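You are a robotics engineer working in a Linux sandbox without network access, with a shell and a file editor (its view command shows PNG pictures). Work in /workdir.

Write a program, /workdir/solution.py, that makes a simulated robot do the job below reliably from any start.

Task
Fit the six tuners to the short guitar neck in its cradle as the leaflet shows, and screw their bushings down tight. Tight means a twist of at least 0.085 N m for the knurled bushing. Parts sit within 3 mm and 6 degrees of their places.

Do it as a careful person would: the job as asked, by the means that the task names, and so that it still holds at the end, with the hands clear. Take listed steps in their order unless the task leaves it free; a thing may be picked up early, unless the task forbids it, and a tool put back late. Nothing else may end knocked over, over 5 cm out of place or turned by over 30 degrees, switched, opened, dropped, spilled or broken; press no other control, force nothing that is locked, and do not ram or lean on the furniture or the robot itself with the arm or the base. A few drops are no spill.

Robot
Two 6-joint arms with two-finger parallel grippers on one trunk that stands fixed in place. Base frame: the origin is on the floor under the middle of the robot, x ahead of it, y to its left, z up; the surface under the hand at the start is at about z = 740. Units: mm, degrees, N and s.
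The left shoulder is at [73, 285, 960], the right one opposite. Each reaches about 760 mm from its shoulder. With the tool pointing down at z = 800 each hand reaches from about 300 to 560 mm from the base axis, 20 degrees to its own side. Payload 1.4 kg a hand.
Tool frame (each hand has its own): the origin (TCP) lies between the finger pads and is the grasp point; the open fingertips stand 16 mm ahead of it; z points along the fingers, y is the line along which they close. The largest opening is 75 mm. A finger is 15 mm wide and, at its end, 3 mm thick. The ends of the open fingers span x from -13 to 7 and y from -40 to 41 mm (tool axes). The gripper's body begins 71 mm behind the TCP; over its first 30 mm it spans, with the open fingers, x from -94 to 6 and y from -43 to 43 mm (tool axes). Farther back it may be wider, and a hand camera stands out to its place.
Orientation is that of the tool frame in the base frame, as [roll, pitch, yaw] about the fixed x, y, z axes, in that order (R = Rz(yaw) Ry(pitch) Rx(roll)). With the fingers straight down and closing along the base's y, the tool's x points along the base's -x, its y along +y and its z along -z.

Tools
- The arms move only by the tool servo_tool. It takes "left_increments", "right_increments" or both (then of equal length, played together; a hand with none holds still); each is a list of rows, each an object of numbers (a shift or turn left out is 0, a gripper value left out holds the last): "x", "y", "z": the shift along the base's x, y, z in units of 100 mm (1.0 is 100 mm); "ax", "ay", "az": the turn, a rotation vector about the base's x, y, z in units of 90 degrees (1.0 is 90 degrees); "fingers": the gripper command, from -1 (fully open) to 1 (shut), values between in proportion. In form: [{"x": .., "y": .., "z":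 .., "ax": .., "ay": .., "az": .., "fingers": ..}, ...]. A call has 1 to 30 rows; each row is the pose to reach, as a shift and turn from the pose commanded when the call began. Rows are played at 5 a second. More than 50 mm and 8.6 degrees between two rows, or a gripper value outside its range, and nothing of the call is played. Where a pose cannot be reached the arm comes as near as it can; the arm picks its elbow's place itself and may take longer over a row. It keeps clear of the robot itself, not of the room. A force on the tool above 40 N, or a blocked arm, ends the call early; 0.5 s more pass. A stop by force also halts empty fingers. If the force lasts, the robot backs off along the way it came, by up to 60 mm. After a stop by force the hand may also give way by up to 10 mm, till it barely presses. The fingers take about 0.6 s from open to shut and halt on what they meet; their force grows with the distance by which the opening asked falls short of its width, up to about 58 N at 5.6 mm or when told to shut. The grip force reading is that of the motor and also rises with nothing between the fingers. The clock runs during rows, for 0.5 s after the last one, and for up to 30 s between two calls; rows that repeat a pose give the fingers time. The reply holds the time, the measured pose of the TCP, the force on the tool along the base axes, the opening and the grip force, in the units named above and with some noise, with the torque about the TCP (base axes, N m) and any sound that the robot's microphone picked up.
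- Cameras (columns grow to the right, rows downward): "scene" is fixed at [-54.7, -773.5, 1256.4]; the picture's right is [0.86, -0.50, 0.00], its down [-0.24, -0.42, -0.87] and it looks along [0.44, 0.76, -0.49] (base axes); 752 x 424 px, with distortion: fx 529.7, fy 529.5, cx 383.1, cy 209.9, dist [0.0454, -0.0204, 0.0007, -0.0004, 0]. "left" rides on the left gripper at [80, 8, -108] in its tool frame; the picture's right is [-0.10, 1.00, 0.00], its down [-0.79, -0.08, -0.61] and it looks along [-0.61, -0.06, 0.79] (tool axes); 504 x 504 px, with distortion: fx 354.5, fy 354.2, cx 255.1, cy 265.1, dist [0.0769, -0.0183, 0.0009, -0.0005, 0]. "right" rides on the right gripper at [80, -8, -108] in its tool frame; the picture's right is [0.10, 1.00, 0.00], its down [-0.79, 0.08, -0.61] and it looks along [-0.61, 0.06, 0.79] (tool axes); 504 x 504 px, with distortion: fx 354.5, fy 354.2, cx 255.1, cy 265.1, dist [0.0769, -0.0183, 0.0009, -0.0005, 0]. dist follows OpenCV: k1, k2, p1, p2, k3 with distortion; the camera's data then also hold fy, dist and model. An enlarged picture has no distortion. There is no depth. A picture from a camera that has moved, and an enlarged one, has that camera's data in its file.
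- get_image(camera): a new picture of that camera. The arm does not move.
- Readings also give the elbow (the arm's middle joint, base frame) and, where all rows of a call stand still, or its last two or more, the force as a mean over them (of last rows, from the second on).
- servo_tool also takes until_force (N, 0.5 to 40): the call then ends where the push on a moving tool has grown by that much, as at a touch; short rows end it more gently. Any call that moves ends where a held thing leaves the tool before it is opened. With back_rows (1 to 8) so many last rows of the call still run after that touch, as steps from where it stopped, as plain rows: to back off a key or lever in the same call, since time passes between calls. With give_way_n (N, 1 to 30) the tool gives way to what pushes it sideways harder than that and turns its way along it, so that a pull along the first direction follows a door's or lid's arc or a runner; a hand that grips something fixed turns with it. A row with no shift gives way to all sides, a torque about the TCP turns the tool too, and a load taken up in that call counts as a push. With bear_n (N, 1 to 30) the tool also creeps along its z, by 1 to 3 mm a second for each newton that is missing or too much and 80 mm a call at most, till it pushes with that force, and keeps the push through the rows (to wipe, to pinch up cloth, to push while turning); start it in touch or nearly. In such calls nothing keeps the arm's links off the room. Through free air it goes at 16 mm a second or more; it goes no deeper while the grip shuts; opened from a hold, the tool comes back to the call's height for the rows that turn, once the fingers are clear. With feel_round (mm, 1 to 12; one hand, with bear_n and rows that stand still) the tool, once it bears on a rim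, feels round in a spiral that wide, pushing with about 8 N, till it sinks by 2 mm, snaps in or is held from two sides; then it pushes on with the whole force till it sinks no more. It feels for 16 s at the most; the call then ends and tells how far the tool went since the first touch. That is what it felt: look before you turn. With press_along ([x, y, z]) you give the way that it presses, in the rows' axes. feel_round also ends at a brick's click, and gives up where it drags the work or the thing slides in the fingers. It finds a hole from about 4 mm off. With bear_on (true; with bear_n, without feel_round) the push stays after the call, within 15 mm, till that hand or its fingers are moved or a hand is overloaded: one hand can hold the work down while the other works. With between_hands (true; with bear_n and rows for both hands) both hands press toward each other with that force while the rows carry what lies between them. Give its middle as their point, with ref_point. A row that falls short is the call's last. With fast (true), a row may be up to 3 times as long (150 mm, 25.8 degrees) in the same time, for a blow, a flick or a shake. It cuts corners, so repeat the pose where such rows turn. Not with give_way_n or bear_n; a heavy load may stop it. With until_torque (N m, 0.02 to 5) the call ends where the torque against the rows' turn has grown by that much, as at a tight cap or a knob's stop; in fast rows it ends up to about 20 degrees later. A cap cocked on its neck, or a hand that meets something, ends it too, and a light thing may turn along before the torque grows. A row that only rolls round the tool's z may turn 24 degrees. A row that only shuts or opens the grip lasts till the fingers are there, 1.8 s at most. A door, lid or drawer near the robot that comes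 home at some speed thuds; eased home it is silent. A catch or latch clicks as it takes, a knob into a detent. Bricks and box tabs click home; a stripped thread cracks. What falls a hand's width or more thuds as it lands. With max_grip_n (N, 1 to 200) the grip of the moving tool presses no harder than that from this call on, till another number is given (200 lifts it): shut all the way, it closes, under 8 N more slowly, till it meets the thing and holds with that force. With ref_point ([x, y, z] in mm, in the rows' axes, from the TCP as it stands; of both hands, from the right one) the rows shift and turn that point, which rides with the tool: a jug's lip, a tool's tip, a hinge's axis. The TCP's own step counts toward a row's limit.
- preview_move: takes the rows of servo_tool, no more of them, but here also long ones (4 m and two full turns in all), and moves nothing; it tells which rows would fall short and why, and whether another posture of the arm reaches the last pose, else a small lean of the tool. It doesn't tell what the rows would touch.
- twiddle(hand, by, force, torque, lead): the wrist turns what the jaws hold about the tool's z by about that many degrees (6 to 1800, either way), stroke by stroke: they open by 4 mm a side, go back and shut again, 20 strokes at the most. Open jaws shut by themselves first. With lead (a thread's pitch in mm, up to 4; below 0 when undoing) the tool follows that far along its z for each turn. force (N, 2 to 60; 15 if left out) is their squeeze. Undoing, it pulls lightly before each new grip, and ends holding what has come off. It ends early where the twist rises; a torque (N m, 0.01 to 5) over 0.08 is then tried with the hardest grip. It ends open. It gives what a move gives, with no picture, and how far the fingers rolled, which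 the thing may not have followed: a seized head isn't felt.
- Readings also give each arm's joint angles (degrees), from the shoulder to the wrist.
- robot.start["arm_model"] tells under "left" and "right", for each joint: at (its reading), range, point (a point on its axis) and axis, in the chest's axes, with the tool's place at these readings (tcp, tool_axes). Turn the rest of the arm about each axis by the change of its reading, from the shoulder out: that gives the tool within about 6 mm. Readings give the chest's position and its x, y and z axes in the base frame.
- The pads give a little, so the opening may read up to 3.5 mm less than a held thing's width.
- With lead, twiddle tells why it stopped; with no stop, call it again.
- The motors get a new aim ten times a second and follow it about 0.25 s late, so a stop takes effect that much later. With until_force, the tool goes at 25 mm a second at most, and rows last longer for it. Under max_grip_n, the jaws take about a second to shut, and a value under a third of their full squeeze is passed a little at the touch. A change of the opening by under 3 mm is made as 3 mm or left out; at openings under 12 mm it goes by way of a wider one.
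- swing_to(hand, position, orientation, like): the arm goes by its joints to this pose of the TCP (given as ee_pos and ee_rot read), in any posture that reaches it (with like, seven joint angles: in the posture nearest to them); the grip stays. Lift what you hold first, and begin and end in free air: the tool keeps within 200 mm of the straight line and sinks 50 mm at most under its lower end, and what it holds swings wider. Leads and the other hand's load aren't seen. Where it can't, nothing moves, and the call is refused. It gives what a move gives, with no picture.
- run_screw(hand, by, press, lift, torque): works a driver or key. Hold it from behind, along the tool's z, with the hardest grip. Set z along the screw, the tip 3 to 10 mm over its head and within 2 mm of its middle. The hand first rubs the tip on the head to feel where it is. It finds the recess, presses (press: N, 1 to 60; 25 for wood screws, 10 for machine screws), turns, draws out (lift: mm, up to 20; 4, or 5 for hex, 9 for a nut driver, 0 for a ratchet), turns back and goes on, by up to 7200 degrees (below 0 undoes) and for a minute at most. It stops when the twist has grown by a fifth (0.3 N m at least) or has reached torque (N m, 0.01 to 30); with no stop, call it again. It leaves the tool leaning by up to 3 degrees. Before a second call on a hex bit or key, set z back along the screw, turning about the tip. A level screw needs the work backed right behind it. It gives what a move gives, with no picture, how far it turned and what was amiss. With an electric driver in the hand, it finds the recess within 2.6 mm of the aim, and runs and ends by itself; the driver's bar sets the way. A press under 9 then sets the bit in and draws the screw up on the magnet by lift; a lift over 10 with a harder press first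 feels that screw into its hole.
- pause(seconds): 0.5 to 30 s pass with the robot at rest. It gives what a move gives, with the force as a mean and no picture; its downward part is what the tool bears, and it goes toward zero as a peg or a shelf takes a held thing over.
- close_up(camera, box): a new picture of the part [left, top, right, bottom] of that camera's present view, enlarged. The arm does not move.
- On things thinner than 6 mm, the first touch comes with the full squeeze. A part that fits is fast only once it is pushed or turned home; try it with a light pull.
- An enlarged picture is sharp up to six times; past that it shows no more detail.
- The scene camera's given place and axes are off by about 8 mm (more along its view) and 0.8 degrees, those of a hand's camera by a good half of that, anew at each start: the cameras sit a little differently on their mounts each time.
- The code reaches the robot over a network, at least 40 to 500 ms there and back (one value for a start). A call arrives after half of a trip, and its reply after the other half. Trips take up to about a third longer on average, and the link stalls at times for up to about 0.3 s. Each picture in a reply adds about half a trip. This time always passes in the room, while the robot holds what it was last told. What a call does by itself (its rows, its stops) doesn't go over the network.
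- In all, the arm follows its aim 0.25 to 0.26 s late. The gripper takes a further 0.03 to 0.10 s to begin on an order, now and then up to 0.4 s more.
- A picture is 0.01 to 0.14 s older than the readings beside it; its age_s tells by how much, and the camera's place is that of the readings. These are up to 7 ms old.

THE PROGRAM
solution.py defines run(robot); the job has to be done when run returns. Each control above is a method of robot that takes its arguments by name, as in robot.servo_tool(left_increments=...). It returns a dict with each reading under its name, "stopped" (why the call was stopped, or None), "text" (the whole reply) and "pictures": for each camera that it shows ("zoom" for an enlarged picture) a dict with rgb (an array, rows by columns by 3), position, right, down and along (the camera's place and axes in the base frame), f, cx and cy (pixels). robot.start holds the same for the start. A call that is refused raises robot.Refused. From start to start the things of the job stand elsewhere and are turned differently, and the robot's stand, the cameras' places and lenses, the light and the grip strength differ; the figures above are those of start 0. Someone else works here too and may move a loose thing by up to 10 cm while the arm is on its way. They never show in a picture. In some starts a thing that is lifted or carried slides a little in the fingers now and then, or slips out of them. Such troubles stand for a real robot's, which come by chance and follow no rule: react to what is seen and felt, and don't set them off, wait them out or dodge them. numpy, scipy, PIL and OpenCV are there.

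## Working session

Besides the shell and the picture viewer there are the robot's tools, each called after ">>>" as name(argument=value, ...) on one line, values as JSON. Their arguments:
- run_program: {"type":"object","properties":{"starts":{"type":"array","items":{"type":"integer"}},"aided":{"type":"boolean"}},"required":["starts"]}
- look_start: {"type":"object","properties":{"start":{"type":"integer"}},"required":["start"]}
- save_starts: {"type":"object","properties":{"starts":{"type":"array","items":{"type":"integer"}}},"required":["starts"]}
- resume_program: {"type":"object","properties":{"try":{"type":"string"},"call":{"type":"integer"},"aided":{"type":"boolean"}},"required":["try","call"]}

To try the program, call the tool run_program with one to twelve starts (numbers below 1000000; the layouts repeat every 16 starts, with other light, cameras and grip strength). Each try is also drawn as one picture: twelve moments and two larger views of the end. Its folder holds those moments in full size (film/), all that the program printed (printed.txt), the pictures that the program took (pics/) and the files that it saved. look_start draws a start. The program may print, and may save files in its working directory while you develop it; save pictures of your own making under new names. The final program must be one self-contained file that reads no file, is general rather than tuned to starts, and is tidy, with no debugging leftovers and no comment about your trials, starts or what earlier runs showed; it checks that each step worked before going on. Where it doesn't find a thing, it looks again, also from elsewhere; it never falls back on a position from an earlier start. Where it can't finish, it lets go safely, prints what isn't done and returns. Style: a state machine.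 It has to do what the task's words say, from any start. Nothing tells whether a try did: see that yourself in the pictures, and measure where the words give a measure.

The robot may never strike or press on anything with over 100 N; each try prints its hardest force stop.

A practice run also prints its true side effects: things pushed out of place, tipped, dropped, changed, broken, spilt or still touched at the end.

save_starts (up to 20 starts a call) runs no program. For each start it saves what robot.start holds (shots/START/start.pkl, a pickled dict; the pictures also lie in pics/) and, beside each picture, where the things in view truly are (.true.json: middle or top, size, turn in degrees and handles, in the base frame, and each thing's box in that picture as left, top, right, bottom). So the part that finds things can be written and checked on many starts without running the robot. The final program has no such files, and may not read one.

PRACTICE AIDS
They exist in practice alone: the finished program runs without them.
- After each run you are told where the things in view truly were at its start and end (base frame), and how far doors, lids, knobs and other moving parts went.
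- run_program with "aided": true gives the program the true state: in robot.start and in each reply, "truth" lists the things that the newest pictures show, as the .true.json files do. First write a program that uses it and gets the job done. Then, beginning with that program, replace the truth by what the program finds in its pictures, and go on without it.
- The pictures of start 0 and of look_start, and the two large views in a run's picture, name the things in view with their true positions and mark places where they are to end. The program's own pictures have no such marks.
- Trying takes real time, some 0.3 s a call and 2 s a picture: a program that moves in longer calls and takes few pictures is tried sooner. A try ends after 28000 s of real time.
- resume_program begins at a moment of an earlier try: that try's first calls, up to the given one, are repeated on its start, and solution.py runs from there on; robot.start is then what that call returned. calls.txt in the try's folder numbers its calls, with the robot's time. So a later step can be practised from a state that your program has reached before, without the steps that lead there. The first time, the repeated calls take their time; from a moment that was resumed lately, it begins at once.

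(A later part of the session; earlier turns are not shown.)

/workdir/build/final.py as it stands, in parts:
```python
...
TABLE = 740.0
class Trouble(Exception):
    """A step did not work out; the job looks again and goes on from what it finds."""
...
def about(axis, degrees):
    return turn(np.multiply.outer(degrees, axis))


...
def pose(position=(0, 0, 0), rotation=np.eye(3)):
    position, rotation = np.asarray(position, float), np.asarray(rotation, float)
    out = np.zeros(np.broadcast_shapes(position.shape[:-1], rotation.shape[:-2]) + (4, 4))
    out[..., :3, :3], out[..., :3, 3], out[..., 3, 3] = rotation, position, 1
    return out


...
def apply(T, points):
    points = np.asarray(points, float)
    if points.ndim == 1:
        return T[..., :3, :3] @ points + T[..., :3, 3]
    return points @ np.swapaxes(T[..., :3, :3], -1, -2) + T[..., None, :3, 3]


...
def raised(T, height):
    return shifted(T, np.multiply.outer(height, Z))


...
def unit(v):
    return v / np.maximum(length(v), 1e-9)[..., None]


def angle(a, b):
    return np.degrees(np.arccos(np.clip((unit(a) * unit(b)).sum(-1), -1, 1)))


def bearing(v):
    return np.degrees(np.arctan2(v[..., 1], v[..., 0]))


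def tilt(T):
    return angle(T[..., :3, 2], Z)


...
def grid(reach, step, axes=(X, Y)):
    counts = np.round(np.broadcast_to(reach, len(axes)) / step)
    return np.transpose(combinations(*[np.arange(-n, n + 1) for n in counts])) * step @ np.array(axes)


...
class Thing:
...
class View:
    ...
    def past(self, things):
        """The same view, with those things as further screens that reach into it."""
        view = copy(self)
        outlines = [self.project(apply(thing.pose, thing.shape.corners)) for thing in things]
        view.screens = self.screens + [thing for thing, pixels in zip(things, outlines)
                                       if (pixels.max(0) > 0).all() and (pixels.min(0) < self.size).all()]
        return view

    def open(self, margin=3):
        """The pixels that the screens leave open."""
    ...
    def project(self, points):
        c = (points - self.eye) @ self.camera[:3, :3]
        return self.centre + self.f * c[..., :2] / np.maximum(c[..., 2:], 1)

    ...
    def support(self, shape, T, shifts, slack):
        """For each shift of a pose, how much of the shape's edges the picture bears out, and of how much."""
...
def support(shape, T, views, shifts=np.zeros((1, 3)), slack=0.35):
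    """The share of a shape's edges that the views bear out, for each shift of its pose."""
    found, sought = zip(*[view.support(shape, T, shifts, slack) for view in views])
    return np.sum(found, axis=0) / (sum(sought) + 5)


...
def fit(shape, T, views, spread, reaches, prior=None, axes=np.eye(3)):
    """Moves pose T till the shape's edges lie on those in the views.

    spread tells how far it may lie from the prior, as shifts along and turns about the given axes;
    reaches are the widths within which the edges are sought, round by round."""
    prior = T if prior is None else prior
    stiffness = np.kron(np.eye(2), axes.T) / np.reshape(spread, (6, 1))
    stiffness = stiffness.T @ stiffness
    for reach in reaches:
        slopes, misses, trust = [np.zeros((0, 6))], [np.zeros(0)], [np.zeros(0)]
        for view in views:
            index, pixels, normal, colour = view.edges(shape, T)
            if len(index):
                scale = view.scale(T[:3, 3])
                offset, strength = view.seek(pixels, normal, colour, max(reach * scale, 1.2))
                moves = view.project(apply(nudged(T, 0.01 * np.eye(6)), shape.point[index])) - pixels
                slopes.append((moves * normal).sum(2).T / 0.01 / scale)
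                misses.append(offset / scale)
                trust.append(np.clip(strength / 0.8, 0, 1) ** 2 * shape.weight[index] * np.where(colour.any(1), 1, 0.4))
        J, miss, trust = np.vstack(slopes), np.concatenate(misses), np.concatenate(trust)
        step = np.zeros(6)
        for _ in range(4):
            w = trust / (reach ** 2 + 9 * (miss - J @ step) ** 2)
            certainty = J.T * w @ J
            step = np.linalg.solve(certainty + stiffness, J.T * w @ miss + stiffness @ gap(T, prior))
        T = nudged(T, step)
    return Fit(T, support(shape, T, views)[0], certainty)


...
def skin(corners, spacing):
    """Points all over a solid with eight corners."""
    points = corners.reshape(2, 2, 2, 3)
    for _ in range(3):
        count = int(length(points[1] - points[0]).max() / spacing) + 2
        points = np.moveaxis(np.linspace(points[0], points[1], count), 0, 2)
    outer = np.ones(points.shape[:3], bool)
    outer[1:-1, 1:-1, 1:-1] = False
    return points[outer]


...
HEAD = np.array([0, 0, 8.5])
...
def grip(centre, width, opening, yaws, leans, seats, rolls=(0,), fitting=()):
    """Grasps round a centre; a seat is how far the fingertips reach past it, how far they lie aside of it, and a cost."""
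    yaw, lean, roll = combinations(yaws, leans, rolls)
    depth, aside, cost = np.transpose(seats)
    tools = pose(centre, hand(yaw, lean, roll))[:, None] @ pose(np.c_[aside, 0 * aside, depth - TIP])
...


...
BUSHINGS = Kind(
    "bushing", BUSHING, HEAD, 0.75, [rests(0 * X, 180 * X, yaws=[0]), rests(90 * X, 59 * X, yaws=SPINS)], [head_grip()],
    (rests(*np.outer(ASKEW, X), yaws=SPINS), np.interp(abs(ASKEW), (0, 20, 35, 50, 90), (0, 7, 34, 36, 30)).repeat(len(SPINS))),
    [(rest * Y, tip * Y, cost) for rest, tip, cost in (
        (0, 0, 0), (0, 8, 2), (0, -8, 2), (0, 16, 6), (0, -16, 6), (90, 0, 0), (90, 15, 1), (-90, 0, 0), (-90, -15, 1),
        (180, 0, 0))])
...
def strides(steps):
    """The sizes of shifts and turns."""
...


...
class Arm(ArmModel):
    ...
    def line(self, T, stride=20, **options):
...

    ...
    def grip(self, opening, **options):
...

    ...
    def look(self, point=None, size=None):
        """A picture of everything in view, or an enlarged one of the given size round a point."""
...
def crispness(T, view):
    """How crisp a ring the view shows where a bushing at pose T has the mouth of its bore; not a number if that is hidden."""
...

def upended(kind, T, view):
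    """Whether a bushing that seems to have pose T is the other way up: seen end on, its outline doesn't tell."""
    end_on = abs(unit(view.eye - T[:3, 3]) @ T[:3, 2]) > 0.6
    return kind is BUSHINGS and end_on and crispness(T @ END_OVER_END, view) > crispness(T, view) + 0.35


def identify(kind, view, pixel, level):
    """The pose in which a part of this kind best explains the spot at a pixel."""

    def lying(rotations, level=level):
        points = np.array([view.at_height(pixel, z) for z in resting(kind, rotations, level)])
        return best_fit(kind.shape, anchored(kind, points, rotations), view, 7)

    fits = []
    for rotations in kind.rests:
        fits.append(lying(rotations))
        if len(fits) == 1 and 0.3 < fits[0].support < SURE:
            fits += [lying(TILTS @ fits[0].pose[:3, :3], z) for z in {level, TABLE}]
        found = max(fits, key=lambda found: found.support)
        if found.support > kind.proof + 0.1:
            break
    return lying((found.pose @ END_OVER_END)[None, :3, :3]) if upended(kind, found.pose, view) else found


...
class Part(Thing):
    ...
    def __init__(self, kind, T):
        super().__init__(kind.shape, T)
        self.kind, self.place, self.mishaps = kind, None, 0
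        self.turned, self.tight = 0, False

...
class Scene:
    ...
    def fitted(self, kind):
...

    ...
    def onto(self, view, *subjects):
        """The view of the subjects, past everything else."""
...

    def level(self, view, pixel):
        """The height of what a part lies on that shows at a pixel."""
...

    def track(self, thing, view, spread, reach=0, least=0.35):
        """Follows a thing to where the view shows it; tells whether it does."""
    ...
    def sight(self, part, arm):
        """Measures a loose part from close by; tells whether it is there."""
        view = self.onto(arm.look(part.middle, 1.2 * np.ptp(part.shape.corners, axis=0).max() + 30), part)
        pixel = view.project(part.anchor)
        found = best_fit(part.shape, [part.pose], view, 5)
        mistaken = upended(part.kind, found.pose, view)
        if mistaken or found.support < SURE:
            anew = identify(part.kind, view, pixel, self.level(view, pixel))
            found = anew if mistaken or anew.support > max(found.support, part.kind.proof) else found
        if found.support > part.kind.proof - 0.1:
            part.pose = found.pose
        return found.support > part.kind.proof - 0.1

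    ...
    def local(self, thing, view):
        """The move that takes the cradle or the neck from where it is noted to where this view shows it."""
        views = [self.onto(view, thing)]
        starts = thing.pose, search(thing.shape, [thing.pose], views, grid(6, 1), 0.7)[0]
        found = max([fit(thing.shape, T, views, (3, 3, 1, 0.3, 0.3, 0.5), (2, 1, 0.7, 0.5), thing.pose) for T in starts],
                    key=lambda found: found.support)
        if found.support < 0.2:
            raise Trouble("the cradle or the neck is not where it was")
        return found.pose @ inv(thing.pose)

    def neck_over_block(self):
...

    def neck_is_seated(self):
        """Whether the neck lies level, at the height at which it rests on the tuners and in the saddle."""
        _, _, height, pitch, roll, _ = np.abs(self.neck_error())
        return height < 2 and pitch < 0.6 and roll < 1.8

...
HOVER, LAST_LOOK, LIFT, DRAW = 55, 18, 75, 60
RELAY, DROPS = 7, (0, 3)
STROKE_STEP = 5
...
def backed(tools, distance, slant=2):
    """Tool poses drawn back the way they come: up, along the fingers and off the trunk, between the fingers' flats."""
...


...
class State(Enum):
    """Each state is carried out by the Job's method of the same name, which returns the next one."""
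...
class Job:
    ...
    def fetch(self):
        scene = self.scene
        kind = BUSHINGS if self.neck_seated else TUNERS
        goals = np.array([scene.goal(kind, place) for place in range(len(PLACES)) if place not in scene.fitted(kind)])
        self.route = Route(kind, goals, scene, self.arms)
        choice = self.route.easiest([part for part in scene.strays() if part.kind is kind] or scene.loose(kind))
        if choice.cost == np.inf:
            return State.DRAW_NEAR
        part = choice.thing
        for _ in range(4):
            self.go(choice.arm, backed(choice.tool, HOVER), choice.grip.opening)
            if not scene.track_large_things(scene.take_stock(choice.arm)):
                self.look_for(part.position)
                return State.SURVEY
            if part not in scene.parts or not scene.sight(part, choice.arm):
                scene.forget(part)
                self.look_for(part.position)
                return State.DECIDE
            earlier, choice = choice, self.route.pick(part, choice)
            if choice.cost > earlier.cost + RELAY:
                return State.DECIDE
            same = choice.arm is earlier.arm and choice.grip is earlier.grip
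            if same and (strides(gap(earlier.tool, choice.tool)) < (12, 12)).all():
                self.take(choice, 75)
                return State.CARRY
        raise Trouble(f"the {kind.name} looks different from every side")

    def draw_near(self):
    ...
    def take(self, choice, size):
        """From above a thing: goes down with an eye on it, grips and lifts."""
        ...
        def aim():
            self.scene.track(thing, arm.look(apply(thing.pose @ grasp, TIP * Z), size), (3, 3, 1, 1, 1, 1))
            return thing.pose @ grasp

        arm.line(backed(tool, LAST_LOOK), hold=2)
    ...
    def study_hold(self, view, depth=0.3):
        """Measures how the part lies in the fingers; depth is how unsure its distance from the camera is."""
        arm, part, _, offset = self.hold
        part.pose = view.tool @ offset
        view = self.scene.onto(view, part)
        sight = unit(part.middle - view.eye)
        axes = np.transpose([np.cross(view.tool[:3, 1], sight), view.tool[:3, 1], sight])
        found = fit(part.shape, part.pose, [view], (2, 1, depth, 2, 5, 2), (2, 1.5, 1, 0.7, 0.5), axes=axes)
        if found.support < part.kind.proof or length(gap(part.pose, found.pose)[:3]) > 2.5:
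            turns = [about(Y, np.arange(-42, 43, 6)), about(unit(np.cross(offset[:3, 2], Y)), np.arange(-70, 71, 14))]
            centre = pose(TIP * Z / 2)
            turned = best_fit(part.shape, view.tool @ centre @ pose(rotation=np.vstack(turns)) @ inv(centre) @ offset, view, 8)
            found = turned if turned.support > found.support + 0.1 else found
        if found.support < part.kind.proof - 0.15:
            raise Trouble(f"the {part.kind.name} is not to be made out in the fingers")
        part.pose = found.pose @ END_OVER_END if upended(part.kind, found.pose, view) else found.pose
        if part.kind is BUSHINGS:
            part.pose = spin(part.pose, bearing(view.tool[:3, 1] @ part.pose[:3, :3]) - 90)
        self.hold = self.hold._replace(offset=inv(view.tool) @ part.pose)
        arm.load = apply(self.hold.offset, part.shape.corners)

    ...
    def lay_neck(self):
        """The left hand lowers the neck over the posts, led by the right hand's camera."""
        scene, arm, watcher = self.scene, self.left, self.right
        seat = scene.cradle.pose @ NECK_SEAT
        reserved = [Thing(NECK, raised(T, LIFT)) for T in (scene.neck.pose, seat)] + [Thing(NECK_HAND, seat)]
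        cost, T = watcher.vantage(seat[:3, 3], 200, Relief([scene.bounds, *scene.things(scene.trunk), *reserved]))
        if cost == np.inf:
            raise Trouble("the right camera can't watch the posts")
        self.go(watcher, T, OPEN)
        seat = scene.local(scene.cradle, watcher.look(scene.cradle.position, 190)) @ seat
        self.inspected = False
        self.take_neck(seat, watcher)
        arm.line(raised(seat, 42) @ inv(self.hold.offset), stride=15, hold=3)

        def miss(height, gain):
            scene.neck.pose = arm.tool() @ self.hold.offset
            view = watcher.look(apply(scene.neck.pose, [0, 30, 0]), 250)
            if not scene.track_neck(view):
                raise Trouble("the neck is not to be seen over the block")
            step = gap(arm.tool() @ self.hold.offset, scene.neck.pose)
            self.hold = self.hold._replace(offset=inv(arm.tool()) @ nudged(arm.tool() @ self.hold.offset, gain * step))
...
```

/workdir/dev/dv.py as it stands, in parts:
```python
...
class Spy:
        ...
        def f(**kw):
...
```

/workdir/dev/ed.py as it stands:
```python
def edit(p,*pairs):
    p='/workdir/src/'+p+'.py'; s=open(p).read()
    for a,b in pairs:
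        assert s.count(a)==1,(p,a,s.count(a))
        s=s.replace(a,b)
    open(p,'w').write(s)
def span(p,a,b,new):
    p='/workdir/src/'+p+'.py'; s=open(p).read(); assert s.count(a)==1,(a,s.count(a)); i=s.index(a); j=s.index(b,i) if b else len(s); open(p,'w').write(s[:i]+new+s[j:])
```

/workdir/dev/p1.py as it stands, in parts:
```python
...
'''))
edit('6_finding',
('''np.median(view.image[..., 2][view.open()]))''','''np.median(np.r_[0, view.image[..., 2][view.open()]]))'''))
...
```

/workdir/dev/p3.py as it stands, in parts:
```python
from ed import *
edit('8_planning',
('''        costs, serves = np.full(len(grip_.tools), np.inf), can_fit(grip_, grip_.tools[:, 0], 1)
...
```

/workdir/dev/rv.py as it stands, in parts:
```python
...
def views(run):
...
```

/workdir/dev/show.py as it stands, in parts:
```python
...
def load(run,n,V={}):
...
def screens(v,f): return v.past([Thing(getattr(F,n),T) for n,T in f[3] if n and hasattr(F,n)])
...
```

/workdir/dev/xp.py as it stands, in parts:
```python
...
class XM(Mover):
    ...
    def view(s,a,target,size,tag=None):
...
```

```bash
cd /workdir/dev; python3 - <<'E'
from ed import *
edit('6_finding',
('''def upended(kind, T, view):
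    """Whether a bushing that seems to have pose T is the other way up: seen end on, its outline doesn't tell."""
    end_on = abs(unit(view.eye - T[:3, 3]) @ T[:3, 2]) > 0.6
    return kind is BUSHINGS and end_on and crispness(T @ END_OVER_END, view) > crispness(T, view) + 0.35


def identify(kind, view, pixel, level):
    """The pose in which a part of this kind best explains the spot at a pixel."""
''','''def upended(shape, T, view, expected=0 * Z):
    """Whether a bushing that seems to have pose T is the other way up.

    From above, its outline doesn't tell; from straight above nothing does, and then the axis expected of it holds."""
    doubt = 0.35 if T[:3, 2] @ expected > -0.7 else -0.35
    from_above = abs(unit(view.eye - T[:3, 3]) @ T[:3, 2]) > 0.6
    return shape is BUSHING and from_above and crispness(T @ END_OVER_END, view) > crispness(T, view) + doubt


def identify(kind, view, pixel, level, expected=0 * Z):
    """The pose in which a part of this kind best explains the spot at a pixel."""
'''),
('if upended(kind, found.pose, view) else found','if upended(kind.shape, found.pose, view, expected) else found'))
edit('7_scene',
('''        mistaken = upended(part.kind, found.pose, view)
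        if mistaken or found.support < SURE:
            anew = identify(part.kind, view, pixel, self.level(view, pixel))
''','''        mistaken = upended(part.shape, found.pose, view)
        if mistaken or found.support < SURE:
            anew = identify(part.kind, view, pixel, self.level(view, pixel), part.pose[:3, 2] * (not mistaken))
'''),
('''        if found.support < 0.2:
            raise Trouble("the cradle or the neck is not where it was")
        return found.pose @ inv(thing.pose)
''','''        move = found.pose @ inv(thing.pose)
        witnesses = (support(TUNER, move @ tuner.pose, [self.onto(view, tuner, self.cradle)], grid(1, 0.5), 0.5).max()
                     for tuner in self.fitted(TUNERS).values())
        if found.support < 0.2 and max(witnesses, default=0) < 0.7:
            raise Trouble("the cradle or the neck is not where it was")
        return move
'''),
('return height < 2 and pitch < 0.6 and roll < 1.8','return height < 2 and pitch < 1.1 and roll < 1.8'))
edit('8_planning',('RELAY, DROPS = 7, (0, 3)','RELAY, DROPS = 7, (0, 3, 6)'))
edit('9_job',
('''        for _ in range(4):
            self.go(choice.arm, backed(choice.tool, HOVER), choice.grip.opening)
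''','''        for _ in range(3):
            self.go(choice.arm, backed(choice.tool, HOVER), choice.grip.opening)
'''),
('''            if choice.cost > earlier.cost + RELAY:
                return State.DECIDE
            same = choice.arm is earlier.arm and choice.grip is earlier.grip
            if same and (strides(gap(earlier.tool, choice.tool)) < (12, 12)).all():
                self.take(choice, 75)
                return State.CARRY
        raise Trouble(f"the {kind.name} looks different from every side")
''','''            if choice.cost == np.inf or choice.cost > earlier.cost + RELAY and part.misjudged < 3:
                part.misjudged += 1
                return State.DECIDE
            same = choice.arm is earlier.arm and choice.grip is earlier.grip
            if same and (strides(gap(earlier.tool, choice.tool)) < (12, 12)).all():
                break
        else:
            self.go(choice.arm, backed(choice.tool, HOVER), choice.grip.opening)
        self.take(choice, 75)
        return State.CARRY
'''),
('''            self.scene.track(thing, arm.look(apply(thing.pose @ grasp, TIP * Z), size), (3, 3, 1, 1, 1, 1))
            return thing.pose @ grasp
''','''            view = arm.look(apply(thing.pose @ grasp, TIP * Z), size)
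            if self.scene.track(thing, view, (3, 3, 1, 1, 1, 1)) and upended(thing.shape, thing.pose, view):
                self.scene.sight(thing, arm)
                raise Trouble("the bushing stands the other way up")
            return thing.pose @ grasp
'''),
('if upended(part.kind, found.pose, view) else','if upended(part.shape, found.pose, view) else'),
('''        seat = scene.local(scene.cradle, watcher.look(scene.cradle.position, 190)) @ seat
''','''        if not scene.neck_over_block():
            seat = scene.local(scene.cradle, watcher.look(scene.cradle.position, 190)) @ seat
'''),
('arm.line(raised(seat, 42) @ inv(self.hold.offset), stride=15, hold=3)','''arm.line(raised(seat, 60) @ inv(self.hold.offset), stride=15, hold=0)
        arm.line(raised(seat, 45) @ inv(self.hold.offset), stride=8, hold=3)'''))
edit('7_scene',('self.kind, self.place, self.mishaps = kind, None, 0','self.kind, self.place, self.mishaps, self.misjudged = kind, None, 0, 0'))
E
cat > e5.py <<'E'
from show import *
import glob
for s in range(100,112):
    run='058_start%d'%s; V=pickle.load(open('/workdir/runs/%s/views.pkl'%run,'rb'))
    n=len(V)-1; v=load(run,n); fs=[f for f in v.d['fits'] if f[0]=='NECK']
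    if not fs: continue
    N=fit(NECK,fs[-1][1],[screens(v,fs[-1])],(3,3,3,2,2,2),(1,.7,.5)).pose; out=[]
    vv=v.past([Thing(NECK,N)])
    for p in PLACES:
        P=N@pose(p-(NECK_SEAT[2,3]+POCKET_DEPTH)*Z,about(Z,bearing(p*X)))
        a=np.arange(-9,3,.2); sc=[support(TUNER,P@pose(rotation=about(Z,k)),[vv],np.outer(np.arange(-.6,.7,.3),P[:3,0]),.2).max() for k in a]; out.append(a[np.argmax(sc)])
    T=v.d['truth']
    print(s,np.round(out,1),'slant %.0f'%angle(v.eye-N[:3,3],Z),[(t['name'][-6:],t['yaw']) for t in T if 'neck' in t['name']],sorted(int((t['yaw']+45)%90-45) for t in T if 'sealed' in t['name']))
E
python3 e5.py
```

```text
100 [-3.  -2.8 -3.  -4.8 -4.4 -4. ] slant 20 [('r neck', -90.0), ('cradle', -90.0)] [-4, -4, -4, -4, -4, -3]
101 [-2.6 -2.6 -2.8 -5.8 -4.6 -4.2] slant 21 [('r neck', -90.0), ('cradle', -90.0)] [-4, -4, -4, -4, -4, -3]
102 [-7.6 -6.8 -6.4 -0.  -0.  -1. ] slant 22 [('r neck', -90.0), ('cradle', -90.0)] [-4, -4, -4, -4, -4, -4]
103 [-0.  -0.2 -0.  -4.4 -3.6 -5.8] slant 21 [('r neck', -90.0), ('cradle', -90.0)] [-4, -4, -4, -4, -4, -3]
104 [-5.8 -4.8 -4.6 -4.  -4.  -3.8] slant 21 [('r neck', -90.0), ('cradle', -90.0)] [-5, -5, -4, -4, -4, -4]
105 [-1.2 -1.6 -1.6 -6.4 -6.  -3.2] slant 21 [('r neck', -90.0), ('cradle', -90.0)] [-4, -4, -4, -4, -4, -3]
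107 [-2.6 -2.8 -3.  -4.6 -4.4 -4.4] slant 21 [('r neck', -90.0), ('cradle', -90.0)] [-4, -4, -4, -4, -4, -4]
108 [-5.4 -5.  -4.  -5.4 -4.4 -4.2] slant 20 [('r neck', -90.0), ('cradle', -90.0)] [-5, -5, -5, -5, -5, -5]
109 [-4.2 -3.6 -2.6 -5.4 -5.  -4.2] slant 10 [('r neck', -90.0), ('cradle', -90.0)] [-5, -4, -4, -4, -4, -3]
110 [-4.6 -3.4 -2.6 -1.2 -2.2 -3.4] slant 20 [('r neck', -90.0), ('cradle', -90.0)] [-4, -4, -4, -4, -4, -4]
111 [-2.6 -2.2 -1.2 -5.8 -6.6 -6.8] slant 20 [('r neck', -90.0), ('cradle', -90.0)] [-4, -4, -4, -4, -4, -3]
```

```bash
cd /workdir; cat dev/go.py; python3 dev/go.py '=s.name=="FINISH" or j.troubles>10' - && python3 -m pyflakes build/final.py 2>/dev/null; cat solution.py; cd dev; cat > e6.py <<'E'
from show import *
# an inverted bushing seen from straight above keeps its expected axis; an upright one too
for run,n,exp in (('058_start106',284,-Z),('058_start106',343,-Z),('058_start106',281,Z),('054_start22',244,Z),('054_start22',276,-Z)):
    v=load(run,n); f=max([f for f in v.d['fits'] if f[0]=='BUSHING'],key=lambda f:f[2]); v=screens(v,f)
    g=identify(BUSHINGS,v,v.project(apply(f[1],HEAD)),TABLE,exp); print(run,n,exp,round(tilt(g.pose)),round(g.support,2))
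E
python3 e6.py
```

```text
"""python3 dev/go.py STOPS [resume.pkl] : builds and writes the harness stub"""
import sys,glob
sys.path.insert(0,'/workdir/dev'); import build
build.build()
stops=sys.argv[1]; res=None
if len(sys.argv)>2 and sys.argv[2]!='-':
    res=[sorted(glob.glob('/workdir/runs/%s/states/*_%s.pkl'%tuple(a.split(':'))),key=lambda f:'FETCH' not in f)[0] for a in sys.argv[2].split(',')]; print(res)
extra=sys.argv[3] if len(sys.argv)>3 else ''
cond='s.name in %r'%stops.split(',') if not stops.startswith('=') else stops[1:]
open('/workdir/solution.py','w').write("import sys\nsys.path.insert(0,'/workdir/dev')\nfrom harness import *\n%s\ndef run(robot): main(robot,stop=lambda j,s:%s,resume=%r,hook=globals().get('hook'))\n"%(extra,cond,res))
import sys
sys.path.insert(0,'/workdir/dev')
from harness import *

def run(robot): main(robot,stop=lambda j,s:s.name=="FINISH" or j.troubles>10,resume=None,hook=globals().get('hook'))
058_start106 284 [-0. -0. -1.] 179 0.73
058_start106 343 [-0. -0. -1.] 179 0.68
058_start106 281 [0. 0. 1.] 179 0.86
054_start22 244 [0. 0. 1.] 1 0.92
054_start22 276 [-0. -0. -1.] 1 0.93
```

```bash
cd /workdir/dev; python3 - <<'E'
from ed import *
edit('6_finding',
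('''    return lying((found.pose @ END_OVER_END)[None, :3, :3]) if upended(kind.shape, found.pose, view, expected) else found
''','''    if upended(kind.shape, found.pose, view, expected):
        return found._replace(pose=lying((found.pose @ END_OVER_END)[None, :3, :3]).pose)
    return found
'''))
E
cd ..; python3 dev/go.py '=s.name=="FINISH" or j.troubles>10' -; cd dev; python3 e6.py; cp -r ../src ../tmp/src_059
```

```text
058_start106 284 [-0. -0. -1.] 179 0.92
058_start106 343 [-0. -0. -1.] 179 0.92
058_start106 281 [0. 0. 1.] 179 0.87
054_start22 244 [0. 0. 1.] 1 0.92
054_start22 276 [-0. -0. -1.] 1 0.93
```

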